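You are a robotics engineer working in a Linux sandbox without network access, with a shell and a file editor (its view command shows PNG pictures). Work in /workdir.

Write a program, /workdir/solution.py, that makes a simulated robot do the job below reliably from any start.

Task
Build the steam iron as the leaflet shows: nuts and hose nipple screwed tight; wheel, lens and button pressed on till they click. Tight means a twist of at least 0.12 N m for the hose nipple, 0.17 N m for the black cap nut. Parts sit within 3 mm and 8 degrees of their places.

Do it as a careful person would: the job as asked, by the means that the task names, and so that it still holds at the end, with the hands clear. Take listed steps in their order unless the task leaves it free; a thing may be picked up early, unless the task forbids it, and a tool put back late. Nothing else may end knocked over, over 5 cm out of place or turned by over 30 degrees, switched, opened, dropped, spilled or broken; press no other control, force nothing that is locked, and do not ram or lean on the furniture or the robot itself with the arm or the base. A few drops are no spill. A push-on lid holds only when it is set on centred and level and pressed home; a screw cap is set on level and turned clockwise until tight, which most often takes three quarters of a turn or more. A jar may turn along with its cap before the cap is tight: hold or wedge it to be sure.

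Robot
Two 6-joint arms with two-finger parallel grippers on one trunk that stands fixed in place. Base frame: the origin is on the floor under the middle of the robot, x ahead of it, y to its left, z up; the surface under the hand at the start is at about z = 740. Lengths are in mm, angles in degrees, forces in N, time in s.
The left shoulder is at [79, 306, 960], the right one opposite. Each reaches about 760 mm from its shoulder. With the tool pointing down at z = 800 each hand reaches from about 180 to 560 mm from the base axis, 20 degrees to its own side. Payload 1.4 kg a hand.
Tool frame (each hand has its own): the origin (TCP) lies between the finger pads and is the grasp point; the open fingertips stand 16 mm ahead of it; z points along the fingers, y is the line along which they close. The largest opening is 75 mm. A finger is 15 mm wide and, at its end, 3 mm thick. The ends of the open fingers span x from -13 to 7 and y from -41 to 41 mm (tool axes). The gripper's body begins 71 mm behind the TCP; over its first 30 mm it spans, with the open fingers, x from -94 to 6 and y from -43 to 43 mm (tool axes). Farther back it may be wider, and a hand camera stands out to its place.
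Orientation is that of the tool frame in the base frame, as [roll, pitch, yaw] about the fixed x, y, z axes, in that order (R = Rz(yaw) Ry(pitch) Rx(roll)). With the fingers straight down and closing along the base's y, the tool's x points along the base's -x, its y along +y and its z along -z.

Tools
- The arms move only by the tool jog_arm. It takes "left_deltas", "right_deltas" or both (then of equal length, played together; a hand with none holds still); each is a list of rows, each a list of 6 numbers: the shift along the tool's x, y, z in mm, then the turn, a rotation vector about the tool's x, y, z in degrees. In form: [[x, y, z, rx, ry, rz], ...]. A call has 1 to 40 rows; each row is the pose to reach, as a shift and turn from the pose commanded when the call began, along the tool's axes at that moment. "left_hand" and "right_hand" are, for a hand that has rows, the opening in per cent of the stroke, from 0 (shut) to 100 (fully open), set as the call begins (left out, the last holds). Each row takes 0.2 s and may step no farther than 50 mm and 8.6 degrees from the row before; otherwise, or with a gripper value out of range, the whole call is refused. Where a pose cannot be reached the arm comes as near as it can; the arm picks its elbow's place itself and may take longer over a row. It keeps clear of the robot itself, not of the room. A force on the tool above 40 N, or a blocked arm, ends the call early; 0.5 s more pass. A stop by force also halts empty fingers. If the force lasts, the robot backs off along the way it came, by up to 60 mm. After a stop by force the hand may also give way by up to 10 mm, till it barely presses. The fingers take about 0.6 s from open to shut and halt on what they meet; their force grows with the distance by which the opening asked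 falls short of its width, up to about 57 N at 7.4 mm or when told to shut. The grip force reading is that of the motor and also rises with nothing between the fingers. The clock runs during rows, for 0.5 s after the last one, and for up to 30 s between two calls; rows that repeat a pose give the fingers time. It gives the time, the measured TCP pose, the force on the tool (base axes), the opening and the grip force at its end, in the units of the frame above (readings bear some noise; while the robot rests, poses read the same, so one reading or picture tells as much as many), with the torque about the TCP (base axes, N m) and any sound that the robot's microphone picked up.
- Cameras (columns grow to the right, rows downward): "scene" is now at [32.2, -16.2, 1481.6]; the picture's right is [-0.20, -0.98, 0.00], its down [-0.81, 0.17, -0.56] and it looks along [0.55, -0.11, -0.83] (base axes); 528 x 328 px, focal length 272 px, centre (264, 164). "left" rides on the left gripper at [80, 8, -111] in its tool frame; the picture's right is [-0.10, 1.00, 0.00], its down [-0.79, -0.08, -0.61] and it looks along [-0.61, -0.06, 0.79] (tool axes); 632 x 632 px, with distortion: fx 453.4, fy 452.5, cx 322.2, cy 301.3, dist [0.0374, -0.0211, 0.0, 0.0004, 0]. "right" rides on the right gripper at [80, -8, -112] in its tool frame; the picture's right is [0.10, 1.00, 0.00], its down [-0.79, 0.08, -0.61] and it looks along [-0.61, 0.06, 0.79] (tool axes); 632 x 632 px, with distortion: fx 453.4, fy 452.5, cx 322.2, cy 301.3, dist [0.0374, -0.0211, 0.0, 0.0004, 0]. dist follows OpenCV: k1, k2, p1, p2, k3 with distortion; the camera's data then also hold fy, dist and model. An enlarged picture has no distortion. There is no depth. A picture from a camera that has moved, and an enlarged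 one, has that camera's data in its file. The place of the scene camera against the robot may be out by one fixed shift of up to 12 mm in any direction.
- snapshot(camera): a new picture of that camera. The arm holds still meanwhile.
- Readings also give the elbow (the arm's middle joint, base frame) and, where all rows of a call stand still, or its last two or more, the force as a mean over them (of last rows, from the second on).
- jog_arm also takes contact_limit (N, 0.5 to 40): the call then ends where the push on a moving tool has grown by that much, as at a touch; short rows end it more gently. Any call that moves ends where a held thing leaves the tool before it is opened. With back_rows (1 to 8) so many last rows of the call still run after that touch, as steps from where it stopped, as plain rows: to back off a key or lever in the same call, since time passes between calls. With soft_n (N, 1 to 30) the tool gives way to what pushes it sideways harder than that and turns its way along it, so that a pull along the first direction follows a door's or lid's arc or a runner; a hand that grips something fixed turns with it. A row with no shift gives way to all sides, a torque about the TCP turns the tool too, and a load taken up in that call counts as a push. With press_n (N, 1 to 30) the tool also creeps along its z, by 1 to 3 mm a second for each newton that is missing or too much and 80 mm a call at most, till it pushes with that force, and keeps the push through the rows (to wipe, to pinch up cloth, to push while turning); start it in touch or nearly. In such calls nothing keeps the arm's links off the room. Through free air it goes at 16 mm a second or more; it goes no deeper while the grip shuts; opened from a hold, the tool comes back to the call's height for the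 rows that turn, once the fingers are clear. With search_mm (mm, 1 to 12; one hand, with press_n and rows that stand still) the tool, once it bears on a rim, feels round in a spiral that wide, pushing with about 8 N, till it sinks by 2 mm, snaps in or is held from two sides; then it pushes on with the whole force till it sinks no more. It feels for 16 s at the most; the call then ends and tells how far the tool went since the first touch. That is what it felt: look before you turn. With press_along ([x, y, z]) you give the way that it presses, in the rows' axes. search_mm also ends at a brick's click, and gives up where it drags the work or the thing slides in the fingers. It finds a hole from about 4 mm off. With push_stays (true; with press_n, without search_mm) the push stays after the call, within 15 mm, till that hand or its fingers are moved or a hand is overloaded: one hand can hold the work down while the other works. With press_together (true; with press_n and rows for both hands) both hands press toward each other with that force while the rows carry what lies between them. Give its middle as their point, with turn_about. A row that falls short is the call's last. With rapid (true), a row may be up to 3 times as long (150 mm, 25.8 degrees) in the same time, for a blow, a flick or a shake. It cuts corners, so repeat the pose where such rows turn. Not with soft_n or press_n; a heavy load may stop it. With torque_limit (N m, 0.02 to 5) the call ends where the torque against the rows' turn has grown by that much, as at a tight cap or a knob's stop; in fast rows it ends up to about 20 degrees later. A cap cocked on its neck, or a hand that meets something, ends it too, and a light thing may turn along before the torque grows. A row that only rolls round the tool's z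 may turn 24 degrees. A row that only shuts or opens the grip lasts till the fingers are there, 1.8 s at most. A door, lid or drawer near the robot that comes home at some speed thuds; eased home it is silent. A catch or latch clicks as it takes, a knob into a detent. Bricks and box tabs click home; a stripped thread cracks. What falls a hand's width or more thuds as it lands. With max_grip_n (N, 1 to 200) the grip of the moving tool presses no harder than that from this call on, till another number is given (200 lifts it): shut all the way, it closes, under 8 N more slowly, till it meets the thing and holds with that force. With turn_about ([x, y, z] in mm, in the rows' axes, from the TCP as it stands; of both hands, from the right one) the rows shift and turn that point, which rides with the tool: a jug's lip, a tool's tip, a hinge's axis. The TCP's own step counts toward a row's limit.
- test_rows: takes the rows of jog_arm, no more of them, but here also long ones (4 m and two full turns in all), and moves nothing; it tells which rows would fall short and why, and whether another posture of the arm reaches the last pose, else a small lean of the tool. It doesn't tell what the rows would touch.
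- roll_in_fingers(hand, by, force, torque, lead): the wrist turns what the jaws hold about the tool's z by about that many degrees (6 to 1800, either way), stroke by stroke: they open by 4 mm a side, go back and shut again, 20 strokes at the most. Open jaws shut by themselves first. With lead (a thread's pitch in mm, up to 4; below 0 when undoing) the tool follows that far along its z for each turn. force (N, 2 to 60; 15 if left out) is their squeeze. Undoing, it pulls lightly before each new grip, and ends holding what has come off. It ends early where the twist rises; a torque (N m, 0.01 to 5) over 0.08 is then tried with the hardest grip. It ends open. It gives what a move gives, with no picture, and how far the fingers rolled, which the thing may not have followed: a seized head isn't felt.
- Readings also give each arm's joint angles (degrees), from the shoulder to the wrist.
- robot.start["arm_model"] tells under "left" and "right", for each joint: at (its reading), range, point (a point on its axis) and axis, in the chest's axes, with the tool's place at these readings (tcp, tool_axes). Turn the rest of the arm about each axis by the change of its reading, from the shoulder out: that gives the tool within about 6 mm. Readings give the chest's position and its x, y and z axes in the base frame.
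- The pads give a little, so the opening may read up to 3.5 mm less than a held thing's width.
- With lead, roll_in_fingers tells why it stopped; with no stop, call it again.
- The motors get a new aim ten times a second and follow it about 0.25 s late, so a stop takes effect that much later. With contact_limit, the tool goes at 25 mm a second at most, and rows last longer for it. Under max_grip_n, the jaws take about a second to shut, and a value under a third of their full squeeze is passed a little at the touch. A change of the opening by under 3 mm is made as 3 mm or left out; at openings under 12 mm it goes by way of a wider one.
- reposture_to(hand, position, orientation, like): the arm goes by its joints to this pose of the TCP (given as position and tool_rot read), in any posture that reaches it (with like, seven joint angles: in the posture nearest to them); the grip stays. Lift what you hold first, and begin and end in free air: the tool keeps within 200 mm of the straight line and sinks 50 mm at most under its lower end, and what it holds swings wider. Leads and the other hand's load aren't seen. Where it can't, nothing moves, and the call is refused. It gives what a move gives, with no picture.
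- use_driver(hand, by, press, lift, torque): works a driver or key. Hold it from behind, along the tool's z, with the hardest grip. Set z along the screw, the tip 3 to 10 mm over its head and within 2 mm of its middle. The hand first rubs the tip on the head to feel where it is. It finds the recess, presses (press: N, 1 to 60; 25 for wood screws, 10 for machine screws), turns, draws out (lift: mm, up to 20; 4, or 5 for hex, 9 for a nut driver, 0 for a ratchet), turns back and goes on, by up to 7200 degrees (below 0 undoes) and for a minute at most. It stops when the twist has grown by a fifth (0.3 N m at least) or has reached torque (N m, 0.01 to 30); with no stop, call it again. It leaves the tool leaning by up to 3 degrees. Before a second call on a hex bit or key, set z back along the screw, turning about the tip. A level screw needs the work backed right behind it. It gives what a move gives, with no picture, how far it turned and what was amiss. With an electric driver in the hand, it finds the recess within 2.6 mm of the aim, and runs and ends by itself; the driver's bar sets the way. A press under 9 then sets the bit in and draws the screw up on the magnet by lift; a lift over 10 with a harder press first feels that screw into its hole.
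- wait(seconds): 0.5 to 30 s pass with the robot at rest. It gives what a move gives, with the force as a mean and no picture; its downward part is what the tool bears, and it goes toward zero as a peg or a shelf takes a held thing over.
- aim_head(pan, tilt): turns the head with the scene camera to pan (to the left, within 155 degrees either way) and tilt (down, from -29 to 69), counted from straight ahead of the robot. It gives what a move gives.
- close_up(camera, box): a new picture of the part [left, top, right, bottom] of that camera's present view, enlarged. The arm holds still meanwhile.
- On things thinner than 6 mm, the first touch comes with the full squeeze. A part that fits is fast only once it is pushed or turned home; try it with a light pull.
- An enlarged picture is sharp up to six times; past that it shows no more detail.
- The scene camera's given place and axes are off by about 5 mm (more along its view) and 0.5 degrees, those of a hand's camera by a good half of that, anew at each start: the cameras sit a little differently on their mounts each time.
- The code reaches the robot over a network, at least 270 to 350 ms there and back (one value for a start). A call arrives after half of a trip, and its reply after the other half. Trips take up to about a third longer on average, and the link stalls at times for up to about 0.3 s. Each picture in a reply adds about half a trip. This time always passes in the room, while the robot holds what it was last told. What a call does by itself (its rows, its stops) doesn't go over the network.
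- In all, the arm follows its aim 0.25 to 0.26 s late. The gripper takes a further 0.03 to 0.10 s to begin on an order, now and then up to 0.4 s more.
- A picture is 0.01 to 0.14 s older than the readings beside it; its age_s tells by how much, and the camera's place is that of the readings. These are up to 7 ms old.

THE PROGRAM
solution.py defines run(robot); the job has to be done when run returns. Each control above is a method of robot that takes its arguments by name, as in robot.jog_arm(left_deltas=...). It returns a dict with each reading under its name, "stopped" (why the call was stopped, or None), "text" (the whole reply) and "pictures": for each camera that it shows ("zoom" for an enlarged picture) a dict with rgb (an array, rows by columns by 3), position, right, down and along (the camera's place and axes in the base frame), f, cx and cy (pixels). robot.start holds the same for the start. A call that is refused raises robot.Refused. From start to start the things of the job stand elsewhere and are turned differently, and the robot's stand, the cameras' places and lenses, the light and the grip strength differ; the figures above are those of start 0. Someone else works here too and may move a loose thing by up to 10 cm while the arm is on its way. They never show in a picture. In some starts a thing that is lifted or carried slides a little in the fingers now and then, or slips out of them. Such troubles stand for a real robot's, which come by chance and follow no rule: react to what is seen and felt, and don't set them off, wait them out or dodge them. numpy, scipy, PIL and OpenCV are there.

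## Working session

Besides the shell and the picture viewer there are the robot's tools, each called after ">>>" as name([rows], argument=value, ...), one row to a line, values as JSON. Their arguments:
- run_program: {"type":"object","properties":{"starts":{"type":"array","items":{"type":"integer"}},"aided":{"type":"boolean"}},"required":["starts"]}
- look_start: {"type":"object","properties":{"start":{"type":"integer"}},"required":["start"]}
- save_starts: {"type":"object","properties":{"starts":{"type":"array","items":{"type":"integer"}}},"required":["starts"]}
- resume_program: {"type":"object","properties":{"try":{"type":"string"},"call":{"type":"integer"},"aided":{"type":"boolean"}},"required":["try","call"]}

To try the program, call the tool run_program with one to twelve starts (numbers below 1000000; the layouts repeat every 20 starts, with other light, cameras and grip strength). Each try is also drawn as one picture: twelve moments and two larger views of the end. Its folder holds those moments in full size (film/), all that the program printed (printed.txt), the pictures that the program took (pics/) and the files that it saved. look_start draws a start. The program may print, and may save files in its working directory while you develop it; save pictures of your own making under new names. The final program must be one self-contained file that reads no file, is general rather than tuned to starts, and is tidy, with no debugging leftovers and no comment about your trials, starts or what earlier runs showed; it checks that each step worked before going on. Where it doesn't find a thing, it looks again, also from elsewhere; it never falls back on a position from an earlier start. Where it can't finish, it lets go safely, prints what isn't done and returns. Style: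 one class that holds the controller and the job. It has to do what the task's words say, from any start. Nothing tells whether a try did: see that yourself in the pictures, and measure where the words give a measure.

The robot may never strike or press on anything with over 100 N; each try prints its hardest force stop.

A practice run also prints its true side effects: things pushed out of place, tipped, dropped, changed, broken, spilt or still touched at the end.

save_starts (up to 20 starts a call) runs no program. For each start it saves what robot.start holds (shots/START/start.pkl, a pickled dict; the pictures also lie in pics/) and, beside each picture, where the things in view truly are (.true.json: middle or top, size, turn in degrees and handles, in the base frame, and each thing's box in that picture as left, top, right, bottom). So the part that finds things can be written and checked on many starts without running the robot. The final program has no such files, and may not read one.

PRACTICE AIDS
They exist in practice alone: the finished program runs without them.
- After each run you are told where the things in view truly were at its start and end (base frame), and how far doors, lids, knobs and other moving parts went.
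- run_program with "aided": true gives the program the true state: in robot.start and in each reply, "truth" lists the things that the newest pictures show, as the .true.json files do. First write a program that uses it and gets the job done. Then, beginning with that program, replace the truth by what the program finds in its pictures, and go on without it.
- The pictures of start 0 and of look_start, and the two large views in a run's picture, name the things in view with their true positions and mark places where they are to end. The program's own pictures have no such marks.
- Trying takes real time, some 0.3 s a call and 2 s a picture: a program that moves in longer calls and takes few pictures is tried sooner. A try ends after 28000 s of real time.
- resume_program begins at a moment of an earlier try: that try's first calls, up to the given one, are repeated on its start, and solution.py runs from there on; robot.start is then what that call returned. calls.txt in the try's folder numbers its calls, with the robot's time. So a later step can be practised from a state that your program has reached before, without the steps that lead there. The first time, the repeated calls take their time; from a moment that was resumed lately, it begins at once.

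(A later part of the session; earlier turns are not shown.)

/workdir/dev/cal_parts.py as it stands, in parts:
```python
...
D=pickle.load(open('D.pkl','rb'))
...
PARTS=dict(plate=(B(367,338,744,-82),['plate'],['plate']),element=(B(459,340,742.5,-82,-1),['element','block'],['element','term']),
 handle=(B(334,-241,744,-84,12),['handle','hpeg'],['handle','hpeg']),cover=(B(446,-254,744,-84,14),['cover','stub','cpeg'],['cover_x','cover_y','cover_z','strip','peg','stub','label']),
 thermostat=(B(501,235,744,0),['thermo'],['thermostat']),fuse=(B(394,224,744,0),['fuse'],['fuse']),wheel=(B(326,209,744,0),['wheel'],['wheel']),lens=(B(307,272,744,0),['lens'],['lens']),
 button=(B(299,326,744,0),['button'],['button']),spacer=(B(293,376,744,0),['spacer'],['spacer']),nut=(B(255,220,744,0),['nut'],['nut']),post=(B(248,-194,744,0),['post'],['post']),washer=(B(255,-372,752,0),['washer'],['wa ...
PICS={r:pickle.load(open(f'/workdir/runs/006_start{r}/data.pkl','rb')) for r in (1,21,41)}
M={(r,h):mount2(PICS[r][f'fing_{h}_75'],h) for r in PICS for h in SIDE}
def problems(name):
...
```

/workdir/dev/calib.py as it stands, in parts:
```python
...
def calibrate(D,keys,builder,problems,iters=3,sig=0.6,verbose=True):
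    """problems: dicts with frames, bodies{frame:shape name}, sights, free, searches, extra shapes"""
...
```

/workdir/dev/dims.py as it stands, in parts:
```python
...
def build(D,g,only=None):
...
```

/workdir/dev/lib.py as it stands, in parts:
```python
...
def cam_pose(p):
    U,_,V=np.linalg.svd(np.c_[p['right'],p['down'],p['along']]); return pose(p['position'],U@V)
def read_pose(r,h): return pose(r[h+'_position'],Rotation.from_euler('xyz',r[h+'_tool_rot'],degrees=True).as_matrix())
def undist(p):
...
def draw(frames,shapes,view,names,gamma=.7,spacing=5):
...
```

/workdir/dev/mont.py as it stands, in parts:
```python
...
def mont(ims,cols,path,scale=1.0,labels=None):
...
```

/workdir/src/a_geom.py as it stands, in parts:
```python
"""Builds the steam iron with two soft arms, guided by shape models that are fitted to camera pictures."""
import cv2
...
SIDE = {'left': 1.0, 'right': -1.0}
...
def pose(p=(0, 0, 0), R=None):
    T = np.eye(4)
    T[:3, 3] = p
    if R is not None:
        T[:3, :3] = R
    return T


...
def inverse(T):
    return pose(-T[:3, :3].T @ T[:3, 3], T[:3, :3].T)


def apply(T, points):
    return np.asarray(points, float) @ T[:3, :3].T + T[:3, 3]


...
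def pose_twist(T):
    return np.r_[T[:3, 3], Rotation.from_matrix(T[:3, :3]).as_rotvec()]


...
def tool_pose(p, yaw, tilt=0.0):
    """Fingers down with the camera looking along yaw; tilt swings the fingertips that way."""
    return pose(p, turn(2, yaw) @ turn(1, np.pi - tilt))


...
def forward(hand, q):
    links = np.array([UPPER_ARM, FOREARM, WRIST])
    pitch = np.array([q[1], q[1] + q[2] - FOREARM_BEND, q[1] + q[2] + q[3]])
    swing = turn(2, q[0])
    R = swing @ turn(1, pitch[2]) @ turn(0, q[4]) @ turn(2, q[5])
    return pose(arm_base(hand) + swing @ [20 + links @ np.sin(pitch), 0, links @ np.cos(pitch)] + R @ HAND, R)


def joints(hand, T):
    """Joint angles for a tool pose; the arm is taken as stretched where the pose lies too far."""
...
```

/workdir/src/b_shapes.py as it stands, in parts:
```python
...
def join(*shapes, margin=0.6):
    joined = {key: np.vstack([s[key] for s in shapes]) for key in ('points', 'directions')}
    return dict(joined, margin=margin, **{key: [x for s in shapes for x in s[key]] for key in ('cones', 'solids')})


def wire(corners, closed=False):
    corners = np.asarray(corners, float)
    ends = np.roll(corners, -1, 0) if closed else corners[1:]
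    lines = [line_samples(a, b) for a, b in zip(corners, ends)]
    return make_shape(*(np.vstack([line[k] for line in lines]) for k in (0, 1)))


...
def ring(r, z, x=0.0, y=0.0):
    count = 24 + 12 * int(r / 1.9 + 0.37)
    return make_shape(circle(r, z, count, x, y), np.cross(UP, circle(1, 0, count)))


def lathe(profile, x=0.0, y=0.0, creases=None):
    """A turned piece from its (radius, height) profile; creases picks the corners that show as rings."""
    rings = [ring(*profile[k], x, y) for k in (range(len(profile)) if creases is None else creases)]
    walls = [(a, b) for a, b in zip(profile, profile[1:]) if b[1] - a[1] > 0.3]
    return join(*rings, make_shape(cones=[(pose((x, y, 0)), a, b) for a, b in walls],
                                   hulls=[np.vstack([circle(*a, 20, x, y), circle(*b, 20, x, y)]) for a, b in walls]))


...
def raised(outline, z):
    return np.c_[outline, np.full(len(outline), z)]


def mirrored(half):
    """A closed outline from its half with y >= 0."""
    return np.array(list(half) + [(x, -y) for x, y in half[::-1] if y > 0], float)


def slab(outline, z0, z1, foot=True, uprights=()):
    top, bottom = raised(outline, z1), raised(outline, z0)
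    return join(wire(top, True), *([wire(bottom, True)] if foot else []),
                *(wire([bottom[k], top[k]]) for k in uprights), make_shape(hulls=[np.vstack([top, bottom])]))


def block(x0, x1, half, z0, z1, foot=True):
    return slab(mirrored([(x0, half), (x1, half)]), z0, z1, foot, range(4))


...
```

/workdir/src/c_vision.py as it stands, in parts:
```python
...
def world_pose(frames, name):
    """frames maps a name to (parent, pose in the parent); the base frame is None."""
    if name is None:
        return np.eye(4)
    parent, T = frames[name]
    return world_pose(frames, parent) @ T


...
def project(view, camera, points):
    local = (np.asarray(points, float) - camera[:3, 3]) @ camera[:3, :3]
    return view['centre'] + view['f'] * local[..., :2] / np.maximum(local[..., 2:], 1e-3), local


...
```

View /tmp/a.png

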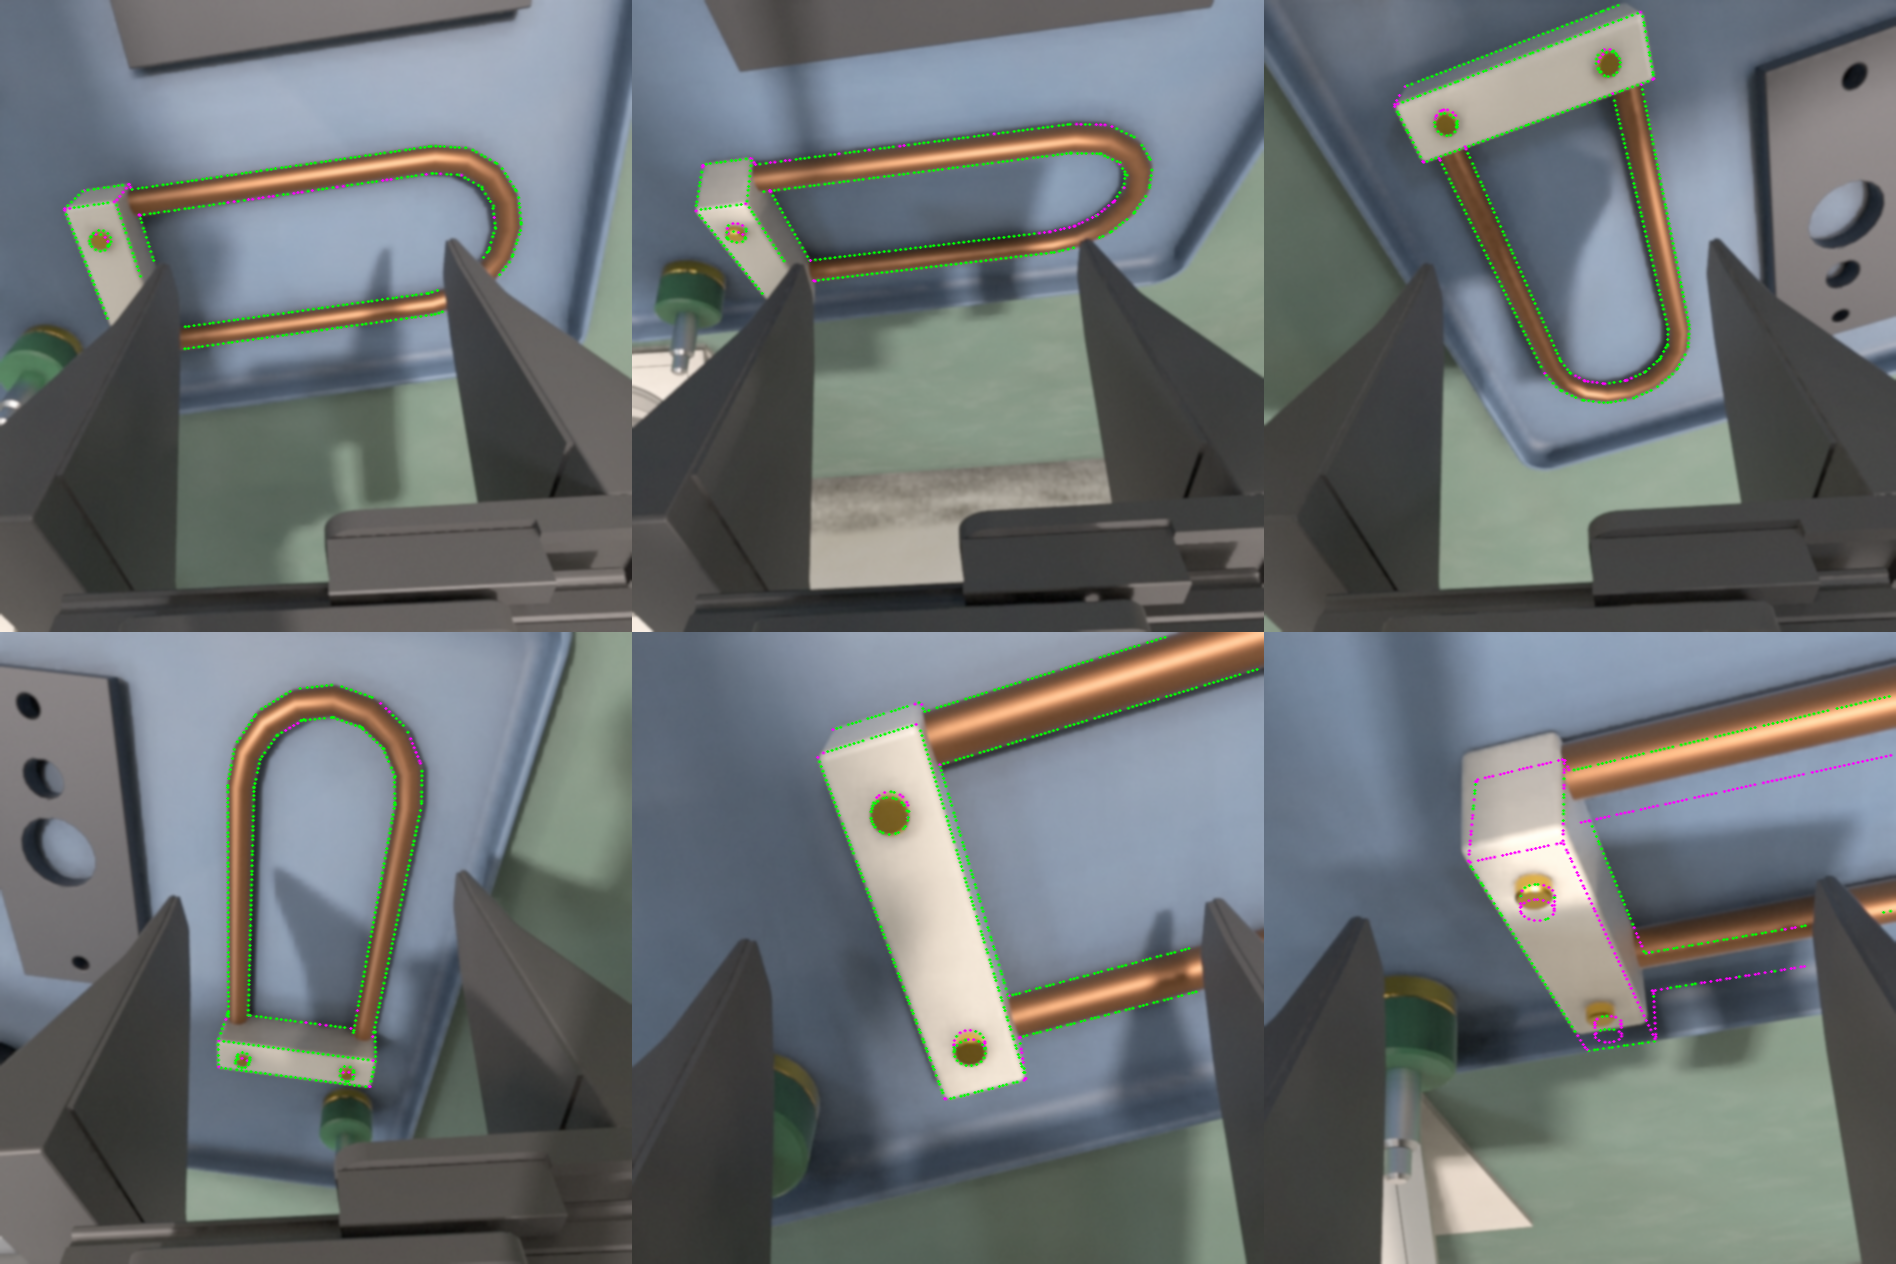

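View /tmp/b.png

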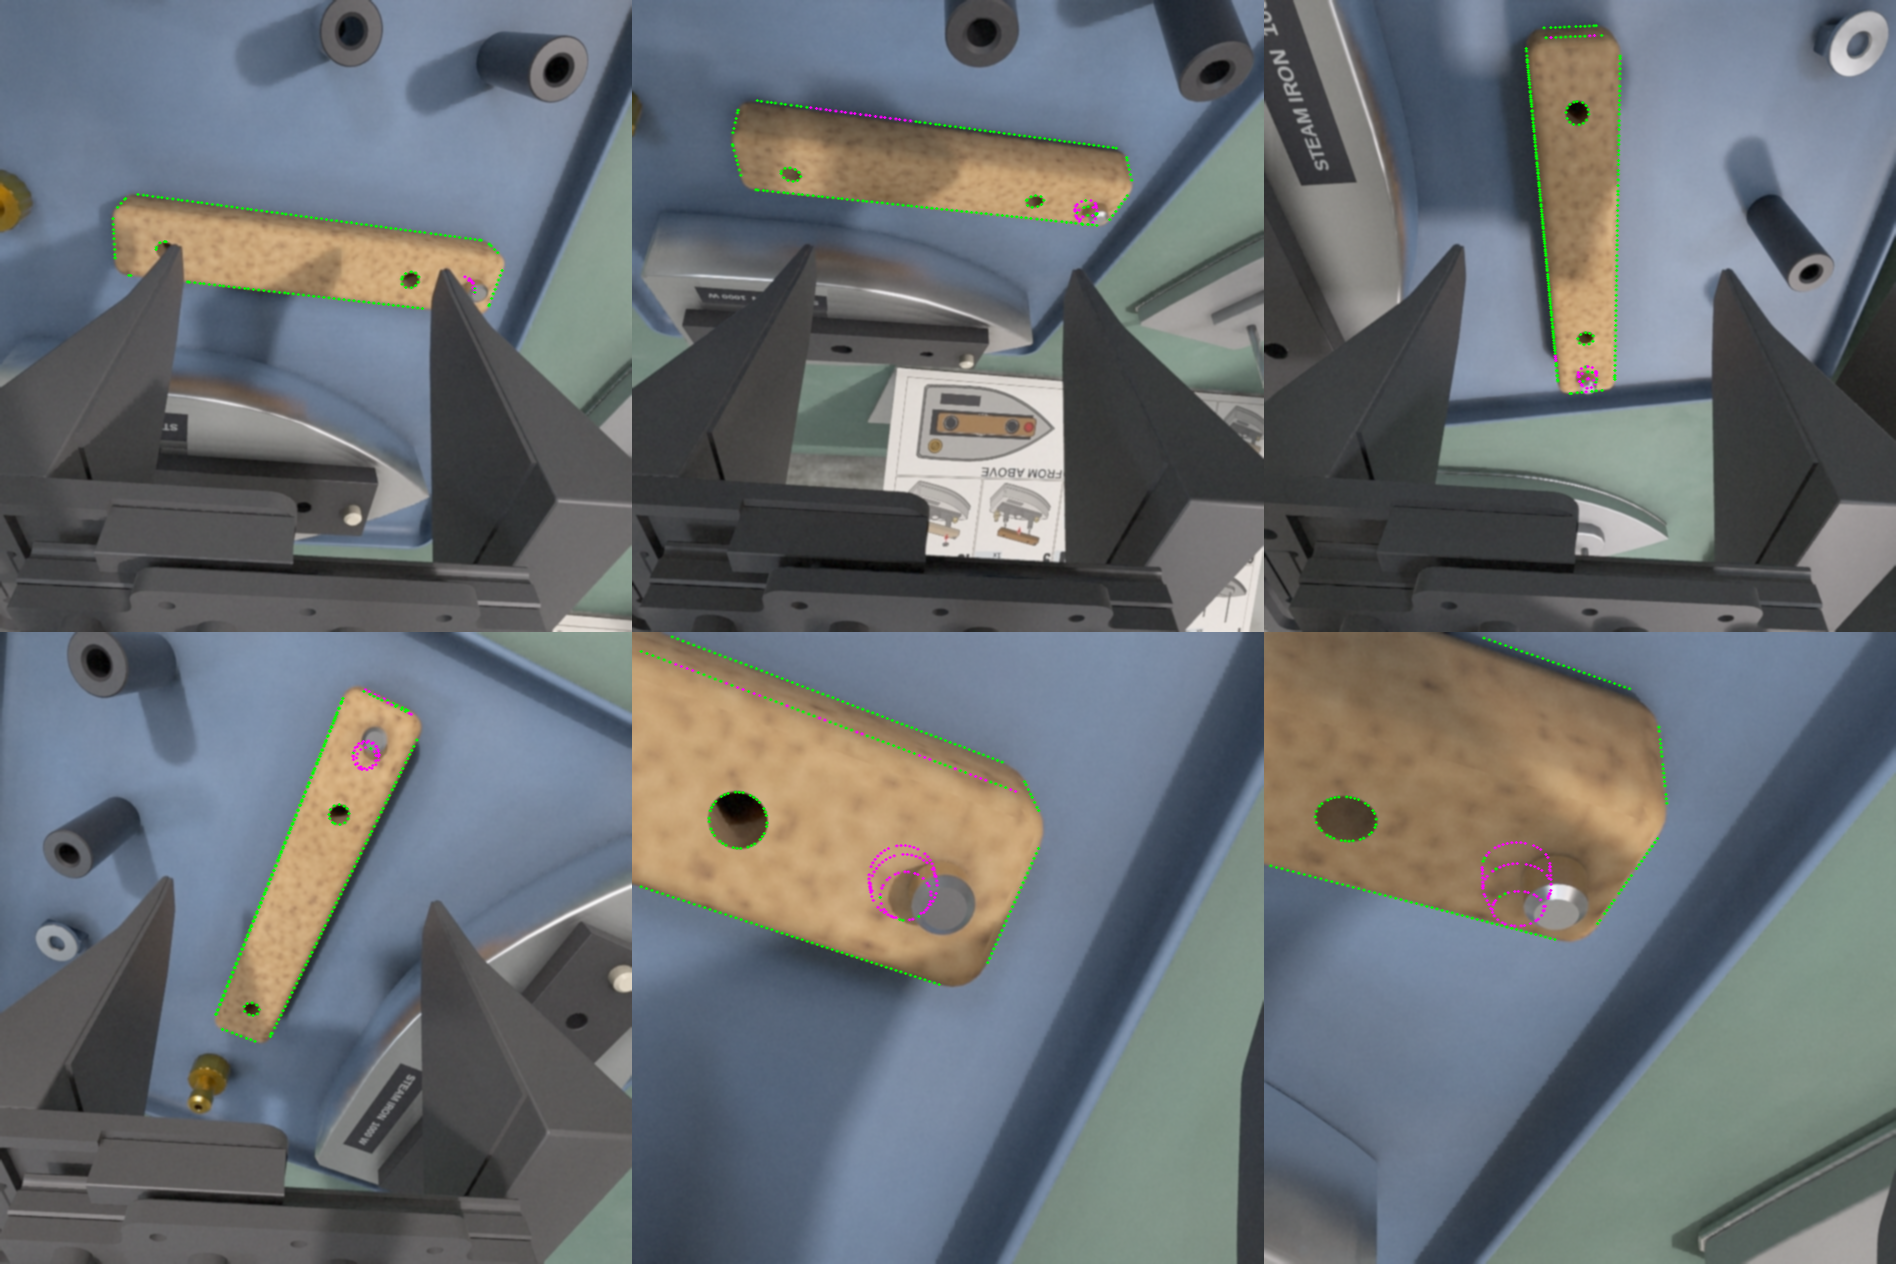

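```bash
cd /workdir/dev && cat > /tmp/t.py <<'EOF'
import sys; sys.path.insert(0,'/workdir/dev')
from cal_parts import *
D['element']=[-42.,28.,4.1,4.,60.,76.,33.3,19.2]; D['term']=[68.,22.3,2.9,22.]
D['hpeg']=[-73.5,4.3,26.5,28,3.3]; D['handle']=[-85.5,67.5,14,22,3.55,4.5]
P=problems('handle')
calibrate(D,['handle','hpeg'],lambda D:dims.build(D,globals(),['handle']),P,4,0.4)
ims=[draw(p['fitted'],p['shapes'],p['sights'][0][0],['b']) for p in P[4:6]]
P=problems('cover')
calibrate(D,PARTS['cover'][2],lambda D:dims.build(D,globals(),['cover']),P,7,1.0)
ims+=[draw(p['fitted'],p['shapes'],p['sights'][0][0],['b']) for p in P if p['name'][0]==21]
mont(ims,4,'/tmp/a.png',0.75)
pickle.dump(D,open('D.pkl','wb'))
EOF
python3 /tmp/t.py
```

```text
it 0 support 0.716 max step 0.99
it 1 support 0.744 max step 0.41
it 2 support 0.759 max step 0.25
it 3 support 0.767 max step 0.17
[0.84 0.76 0.81 0.82 0.69 0.75 0.8  0.73 0.78 0.8  0.71 0.7  0.83 0.74 0.8  0.82 0.68 0.75]
handle [-85.35, 67.27, 13.88, 23.25, 3.53, 5.07] +- [0.07, 0.07, 0.02, 0.07, 0.02, 0.06]
hpeg [-74.31, 4.03, 28.21, 29.34, 3.18] +- [0.05, 0.01, 0.08, 0.08, 0.03]
it 0 support 0.64 max step 2.15
it 1 support 0.71 max step 1.18
it 2 support 0.727 max step 1.23
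it 3 support 0.738 max step 0.54
it 4 support 0.743 max step 0.32
it 5 support 0.745 max step 0.2
it 6 support 0.749 max step 0.09
[0.8  0.79 0.77 0.79 0.74 0.7  0.84 0.83 0.75 0.72 0.67 0.73 0.7  0.64 0.57 0.8  0.77 0.77 0.75 0.77 0.72 0.7  0.83 0.83]
cover_x [-111.01, 88.7, 84.49] +- [0.13, 0.07, 0.19]
cover_y [9.31, 23.0, 33.59, 42.49, 48.03, 51.14, 52.04, 51.55, 50.63, 49.28, 46.09] +- [0.06, 0.05, 0.04, 0.04, 0.04, 0.05, 0.05, 0.04, 0.05, 0.07, 0.12]
cover_z [35.57] +- [0.37]
strip [-79.17, 81.5, 18.83, 45.32, 3.79, 5.87] +- [0.04, 0.06, 0.02, 0.37, 0.01, 0.03]
peg [-70.42, 4.01, 50.18, 51.51, 2.94] +- [0.04, 0.01, 0.37, 0.37, 0.02]
stub [66.52, 34.92, 7.71, 45.8, 3.82, 52.35, 54.61, 3.08] +- [0.05, 0.03, 0.01, 0.37, 0.02, 0.42, 0.37, 0.02]
label [7.5, 67.43, -42.9, -27.05] +- [0.05, 0.06, 0.03, 0.03]
```

View /tmp/a.png

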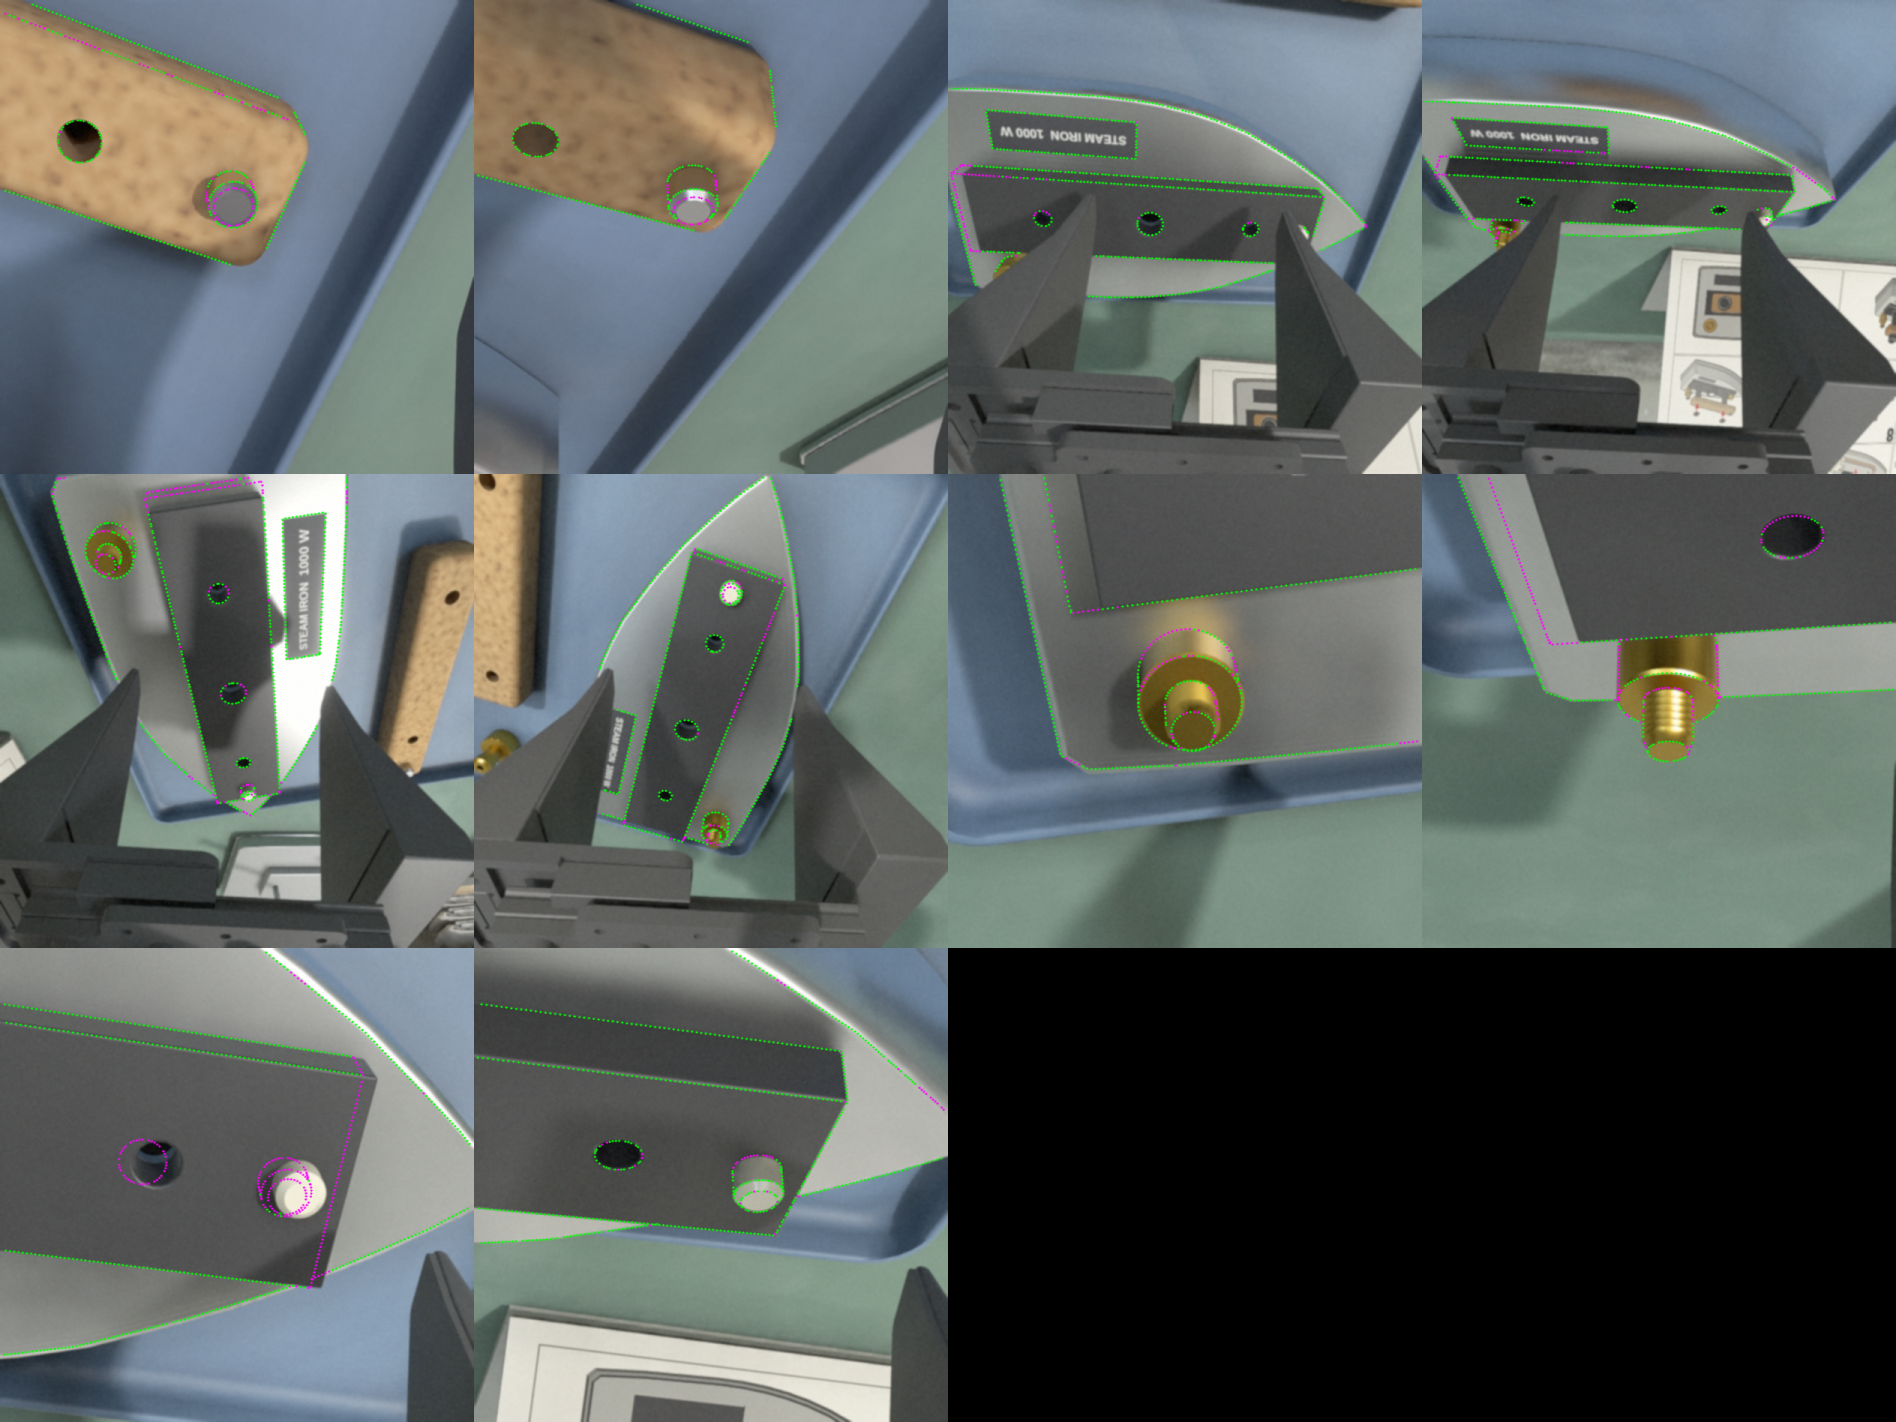

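```bash
cd /workdir/dev && cat > /tmp/t.py <<'EOF'
import sys; sys.path.insert(0,'/workdir/dev')
from cal_parts import *
D['strip'][1]=77.2
P=problems('cover')
calibrate(D,PARTS['cover'][2],lambda D:dims.build(D,globals(),['cover']),P,3,0.5)
ims=[]
for n in 'thermostat fuse wheel lens button spacer nut post washer nipple'.split():
    P=problems(n); print('==',n)
    calibrate(D,PARTS[n][2],lambda D:dims.build(D,globals(),[n]),P,6,0.4)
    for p in P:
        if p['name'][0]==21:
            im=draw(p['fitted'],p['shapes'],p['sights'][0][0],['b']); u,v=project(p['sights'][0][0],world_pose(p['fitted'],'cam'),apply(world_pose(p['fitted'],'b'),[0,0,20 if n in('post','thermostat') else 8]))[0]
            w=230 if n in('post','thermostat') else 170
            ims.append(cv2.resize(cv2.getRectSubPix(im,(2*w,2*w),(u,v)),(360,360),interpolation=cv2.INTER_AREA))
mont(ims,5,'/tmp/a.png')
pickle.dump(D,open('D2.pkl','wb'))
EOF
python3 /tmp/t.py | grep -v '^it'
```

```text
[0.84 0.81 0.77 0.79 0.77 0.79 0.84 0.84 0.79 0.74 0.72 0.73 0.74 0.75 0.82 0.8  0.82 0.79 0.74 0.77 0.75 0.77 0.84 0.83]
cover_x [-111.02, 88.75, 84.88] +- [0.13, 0.06, 0.15]
cover_y [9.26, 22.99, 33.6, 42.5, 48.05, 51.15, 52.06, 51.57, 50.69, 49.39, 45.64] +- [0.06, 0.05, 0.04, 0.04, 0.04, 0.05, 0.04, 0.04, 0.04, 0.07, 0.12]
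cover_z [35.54] +- [0.19]
strip [-79.17, 77.32, 18.84, 45.3, 3.8, 5.86] +- [0.04, 0.05, 0.02, 0.19, 0.01, 0.03]
peg [-70.42, 4.01, 50.17, 51.46, 2.87] +- [0.03, 0.01, 0.19, 0.19, 0.02]
stub [66.59, 34.83, 7.7, 45.81, 3.85, 52.37, 54.66, 3.04] +- [0.04, 0.03, 0.01, 0.19, 0.02, 0.27, 0.19, 0.02]
label [7.51, 67.43, -42.92, -27.06] +- [0.05, 0.05, 0.03, 0.03]
== thermostat
[0.77 0.77 0.7  0.69 0.79 0.78]
thermostat [12.44, 5.54, 18.56, 11.56, 19.33, 4.51, 36.79, 3.7, 37.0, 3.03, 43.99, 1.99, 45.08] +- [0.07, 0.05, 0.1, 0.22, 0.11, 0.03, 0.18, 0.4, 0.4, 0.03, 0.24, 0.03, 0.22]
== fuse
[0.79 0.79 0.75 0.77 0.81 0.82]
fuse [5.9, 0.61, 4.04, 5.68, 16.76, 19.62, 5.03, 20.86] +- [0.08, 0.25, 0.22, 0.08, 0.19, 0.2, 0.07, 0.21]
== wheel
[0.66 0.76 0.62 0.7  0.69 0.76]
wheel [15.49, 12.29, 14.67, 13.66, 9.84, 13.95] +- [0.16, 0.13, 0.15, 0.14, 0.1, 0.15]
== lens
[0.86 0.83 0.82 0.81 0.87 0.86]
lens [7.02, 10.79, 5.01, 12.88] +- [0.1, 0.16, 0.07, 0.19]
== button
[0.82 0.84 0.78 0.8  0.81 0.83]
button [7.72, 10.95, 5.75, 13.05] +- [0.11, 0.16, 0.08, 0.19]
== spacer
[0.84 0.78 0.79 0.77 0.82 0.79]
spacer [8.07, 15.4, 3.5, 15.2, 4.46] +- [0.11, 0.22, 0.4, 0.4, 0.07]
== nut
[0.65 0.51 0.62]
nut [11.18, 15.61, 8.3, 18.62] +- [0.18, 0.23, 0.14, 0.27]
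== post
[0.78 0.74 0.77]
post [8.45, 45.04, 3.5, 44.2, 3.44] +- [0.09, 0.37, 0.4, 0.4, 0.05]
== washer
[0.8  0.74 0.78]
washer [9.39, 2.52, 3.5] +- [0.2, 0.11, 0.08]
== nipple
[0.75 0.73 0.69 0.68 0.74 0.72]
nipple [10.12, 11.98, 5.15, 20.96, 6.18, 21.94, 26.93, 4.59, 28.62, 2.11] +- [0.08, 0.09, 0.04, 0.25, 0.05, 0.16, 0.19, 0.04, 0.21, 0.03]
```

View /tmp/a.png

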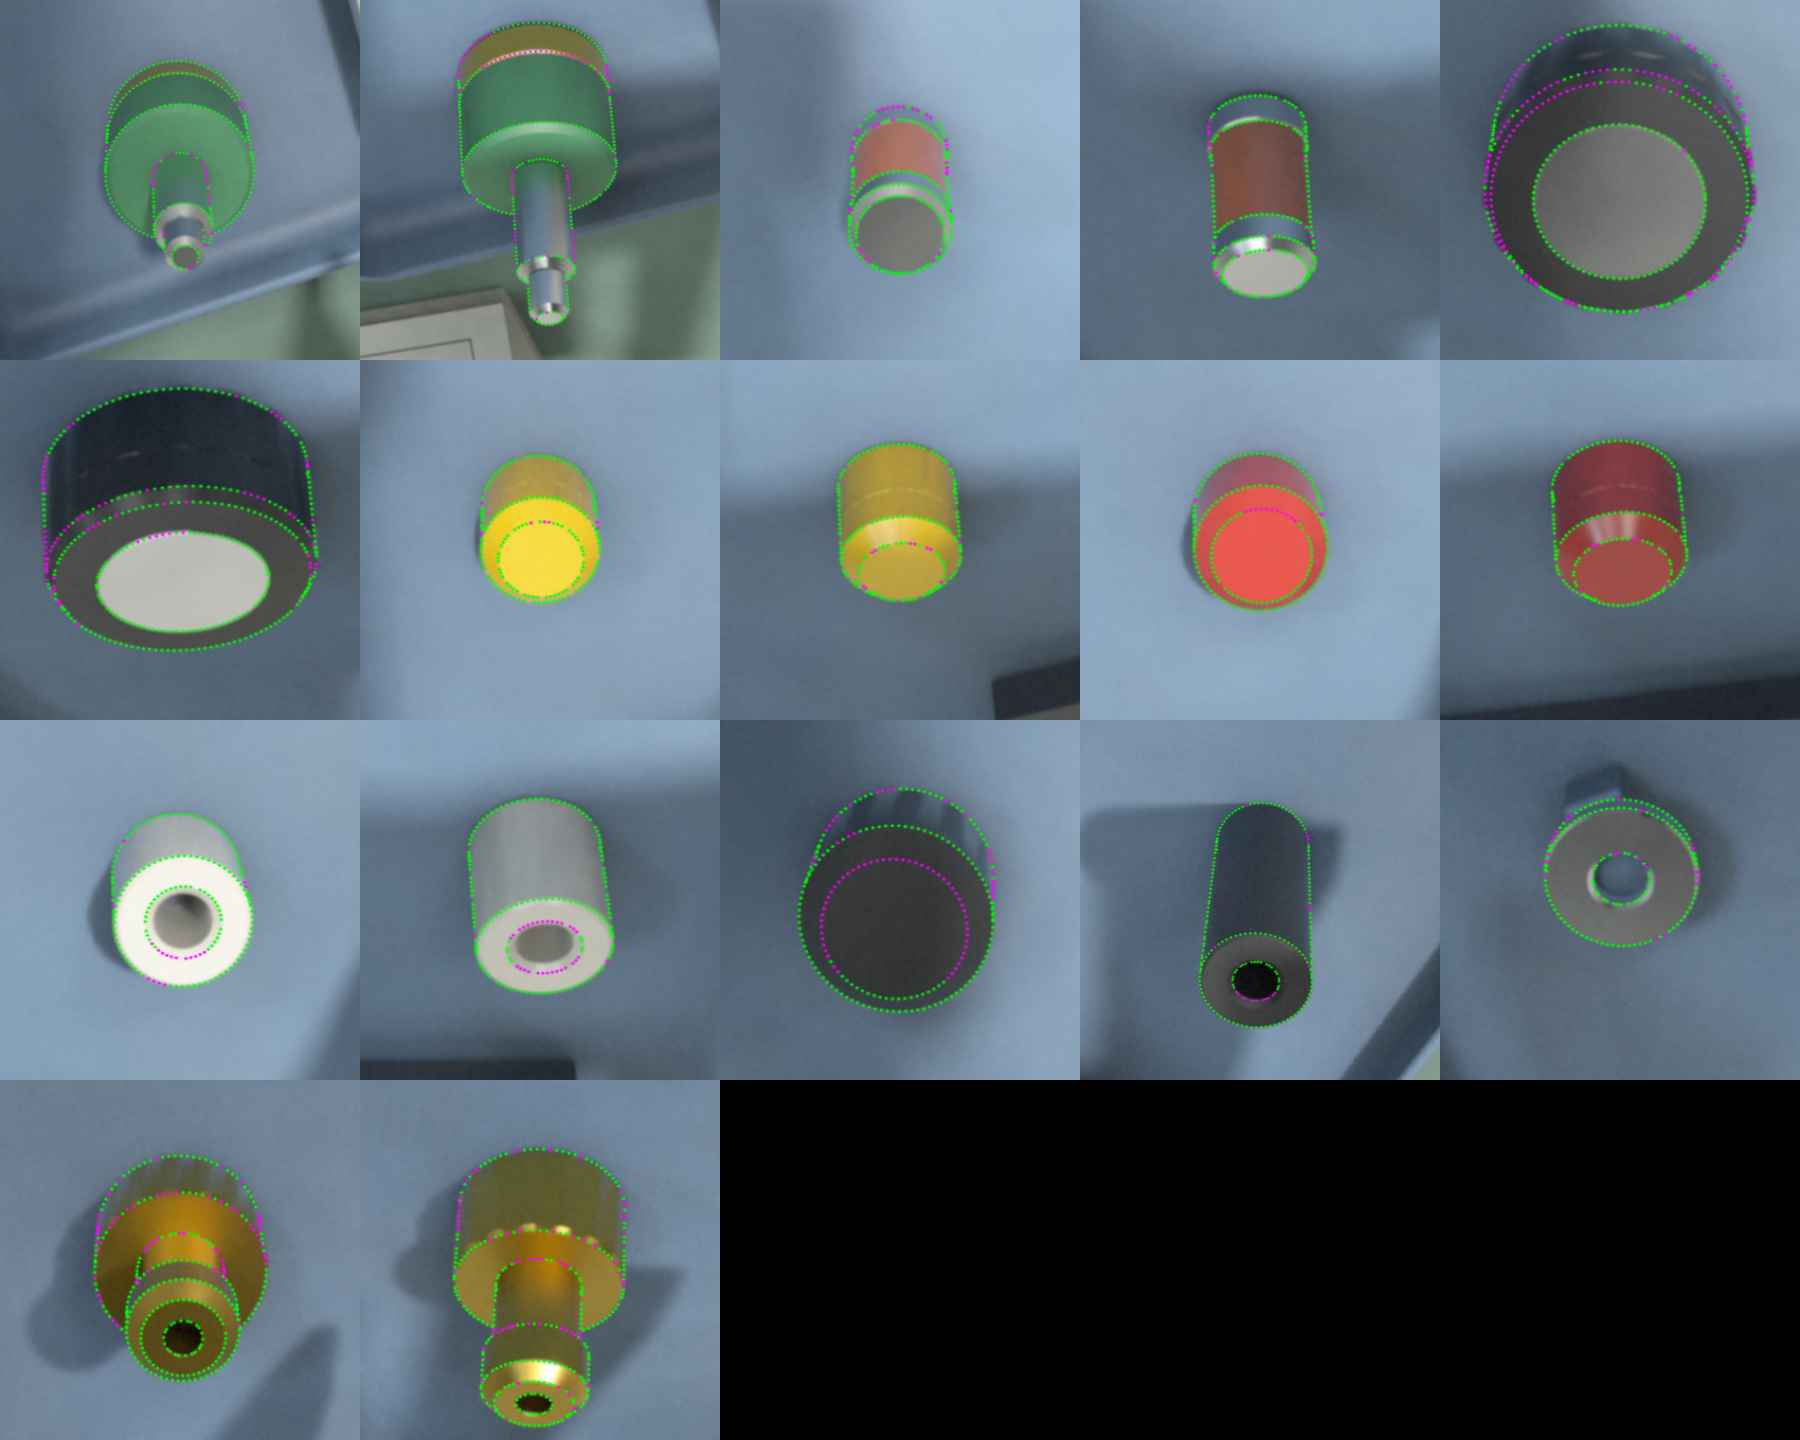

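```bash
cd /workdir && cp dev/D2.pkl dev/D.pkl && cat > src/e_parts.py <<'EOF'


# ----------------------------------------------------------------------------- the parts
# Each part stands on z = 0. The long ones have their origin between the studs and x towards the heel.

TABLE, TRAY_FLOOR, TRAY_RIM = 740.0, 744.0, 756.0
STUD_X, STUD_TOP = 47.5, 140.7
SOLE_TOP, PAD_TOP, PLATE_TOP, STRIP_TOP, POST_TOP, HANDLE_TOP = 12.9, 21.5, 29.3, 58.2, 103.2, 125.2
FUSE_X, LENS_X, BUTTON_X, STUB = -25.9, -70.4, -74.3, (66.6, 34.8)


def hull_outline(nose, corner, heel, half_widths):
    return mirrored([(nose, 0)] + list(zip((-100, -80, -60, -40, -20, 0, 20, 45, 70, corner, heel), half_widths)))


def stud_holes(r, z):
    return join(ring(r, z, -STUD_X), ring(r, z, STUD_X))


def soleplate_shape():
    outline = hull_outline(-115.7, 87.6, 91.4, (12.8, 26.5, 37.3, 45.5, 50.9, 54.0, 54.9, 54.5, 53.5, 52.0, 48.1))
    pad = mirrored([(-40.5 - 21.3 * np.cos(a), 21.3 * np.sin(a)) for a in np.linspace(0, np.pi / 2, 5)] + [(57.9, 21.3)])
    stud = [(2.9, PAD_TOP), (2.9, 119.1), (2.9, STUD_TOP - 0.9), (2.0, STUD_TOP)]
    return join(slab(outline, 1.1, SOLE_TOP), slab(pad, SOLE_TOP, PAD_TOP, False),
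                *(lathe(stud, x, creases=(0, 1, 3)) for x in (-STUD_X, STUD_X)))


def element_shape():
    tube = [(60, 28, 4)] + [(-42 - 28 * np.sin(a), 28 * np.cos(a), 4) for a in np.linspace(0, np.pi, 9)] + [(60, -28, 4)]
    return join(*(rod(a, b, 4.1) for a, b in zip(tube, tube[1:])), block(60, 76, 33.3, 0, 19.2),
                *(lathe([(2.9, 19.2), (2.9, 22)], 68, y) for y in (-22.3, 22.3)))


def cover_shape():
    outline = hull_outline(-111.0, 84.9, 88.7, (9.3, 23.0, 33.6, 42.5, 48.0, 51.1, 52.1, 51.6, 50.7, 49.4, 45.6))
    label = raised([(7.5, -42.9), (67.4, -42.9), (67.4, -27.1), (7.5, -27.1)], 35.5)
    return join(slab(outline, 0, 35.5, False), block(-79.2, 77.3, 18.85, 35.5, 45.3), wire(label, True),
                stud_holes(3.8, 45.3), ring(5.85, 45.3), lathe([(4, 45.3), (4, 50.2), (2.9, 51.4)], LENS_X),
                lathe([(7.7, 35.5), (7.7, 45.8), (3.85, 45.8), (3.85, 53.5), (3, 54.6)], *STUB, creases=(0, 1, 2, 4)))


SHAPES = {
    'soleplate': soleplate_shape(),
    'element': element_shape(),
    'plate': join(block(-57.35, 57.35, 25.85, 0.3, 7.8), stud_holes(3.5, 7.8), ring(6.5, 7.8, FUSE_X), ring(12.95, 7.8)),
    'cover': cover_shape(),
    'handle': join(bar(-85.4, 67.3, 13.9, 22, 4.6), stud_holes(3.5, 22), lathe([(4, 22), (4, 27), (3.1, 28)], BUTTON_X)),
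    'fuse': lathe([(5.9, 0.6), (5.9, 4), (5.7, 4), (5.7, 16.8), (5.9, 16.8), (5.9, 19.7), (5, 20.9)], creases=(0, 1, 4, 5, 6)),
    'thermostat': lathe([(12.45, 0), (12.45, 5.5), (12.45, 18.6), (11.6, 19.4), (4.5, 19.4), (4.5, 36.8), (3, 36.8),
                         (3, 44), (2, 45)], creases=(0, 1, 2, 4, 5, 8)),
    'spacer': join(lathe([(8, 0), (8, 15.5)]), ring(3.5, 14.8)),
    'wheel': join(lathe([(15.5, 0), (15.5, 12.3), (14.7, 13.7)]), ring(9.85, 14)),
    'lens': lathe([(7, 0), (7, 10.8), (5, 12.9)]),
    'nipple': join(lathe([(10.1, 0), (10.1, 12), (5.15, 12), (5.15, 21), (6.2, 22), (6.2, 26.9), (4.6, 28.6)],
                         creases=(0, 1, 2, 4, 5, 6)), ring(2.1, 28.6)),
    'post': join(lathe([(8.45, 0), (8.45, 45)]), ring(3.5, 44.5)),
    'washer': join(lathe([(9.3, 0), (9.3, 2.6)]), ring(3.5, 2.6)),
    'nut': lathe([(11.2, 0), (11.2, 15.6), (8.5, 18.2)]),
    'button': lathe([(7.7, 0), (7.7, 11), (5.75, 13)]),
}
EOF
cat > solution.py <<'EOF'
EOF
cat src/a_geom.py > solution.py; cat >> solution.py <<'EOF'

import pickle
def euler(T): return [float(v) for v in Rotation.from_matrix(T[:3,:3]).as_euler('xyz',degrees=True)]
def read(r,h): return pose(r[h+'_position'],Rotation.from_euler('xyz',r[h+'_tool_rot'],degrees=True).as_matrix())
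def row(T0,T):
    t=pose_twist(inverse(T0)@T); return [float(v) for v in np.r_[t[:3],np.degrees(t[3:])]]
def run(robot):
    cmd={}; log=[]; pics={}
    def rep(h,T): cmd[h]=T; return robot.reposture_to(hand=h,position=[float(v) for v in T[:3,3]],orientation=euler(T))
    for h,s in SIDE.items(): rep(h,tool_pose([120,s*600,950],s*np.radians(78)))
    robot.aim_head(pan=0,tilt=58)
    p=robot.snapshot(camera='scene')['pictures']['scene']; pics['full']=p
    C=pose(p['position'],np.c_[p['right'],p['down'],p['along']])
    P=apply(inverse(C),[(x,y,744) for x in (190,830) for y in (-680,680)]); uv=P[:,:2]/P[:,2:]*p['f']+[p['cx'],p['cy']]
    lo,hi=np.maximum(uv.min(0),0),np.minimum(uv.max(0),[528,328]); size=np.array([528,328])/4
    n=np.ceil((hi-lo)/(size-3)).astype(int)
    for v in np.linspace(lo[1],hi[1]-size[1],n[1]):
        for u in np.linspace(lo[0],hi[0]-size[0],n[0]):
            pics[(u,v)]=robot.close_up(camera='scene',box=[float(x) for x in (u,v,u+size[0],v+size[1])])['pictures']['zoom']
    rng=np.random.default_rng(int(p['f']*10))
    def go(tag,Q,hold):
        rows={h:[row(cmd[h],forward(h,q)) for q in list(Q[h])+[Q[h][-1]]*hold] for h in SIDE}
        r=robot.jog_arm(left_deltas=rows['left'],right_deltas=rows['right'])
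        for h in SIDE: cmd[h]=forward(h,Q[h][-1])
        log.append((tag,{h:Q[h][-1] for h in SIDE},{k:v for k,v in r.items() if k not in('text','pictures')}))
    q={}
    for h,s in SIDE.items():
        T=tool_pose([rng.uniform(330,400),s*rng.uniform(190,260),930],-s*np.radians(rng.uniform(0,60))); rep(h,T); q[h]=joints(h,T)
    for step,count in((0.3,9),(0.1,8),(-0.3,9),(-0.1,8)):
        for k in range(count):
            q={h:q[h]+np.radians(step)*np.array([1,-1,1,1,1,1]) for h in SIDE}; go('s%g'%step,{h:[q[h]] for h in SIDE},1)
        go('w',{h:[q[h]] for h in SIDE},4)
    for k in range(3):
        q0={h:q[h]+np.radians(rng.uniform(-2,2,6)) for h in SIDE}
        go('pre',{h:[q0[h]] for h in SIDE},2)
        amp=np.repeat(np.linspace(1.5,0.4,10)*(-1)**np.arange(10),2 if k else 1)
        go('dither%d'%k,{h:[q0[h]+np.radians(a)*np.array([.5,1,-1,1,1,1]) for a in amp]+[q0[h]] for h in SIDE},2)
    pickle.dump((pics,log),open('data.pkl','wb'))
EOF
```

```text
(no output)
```

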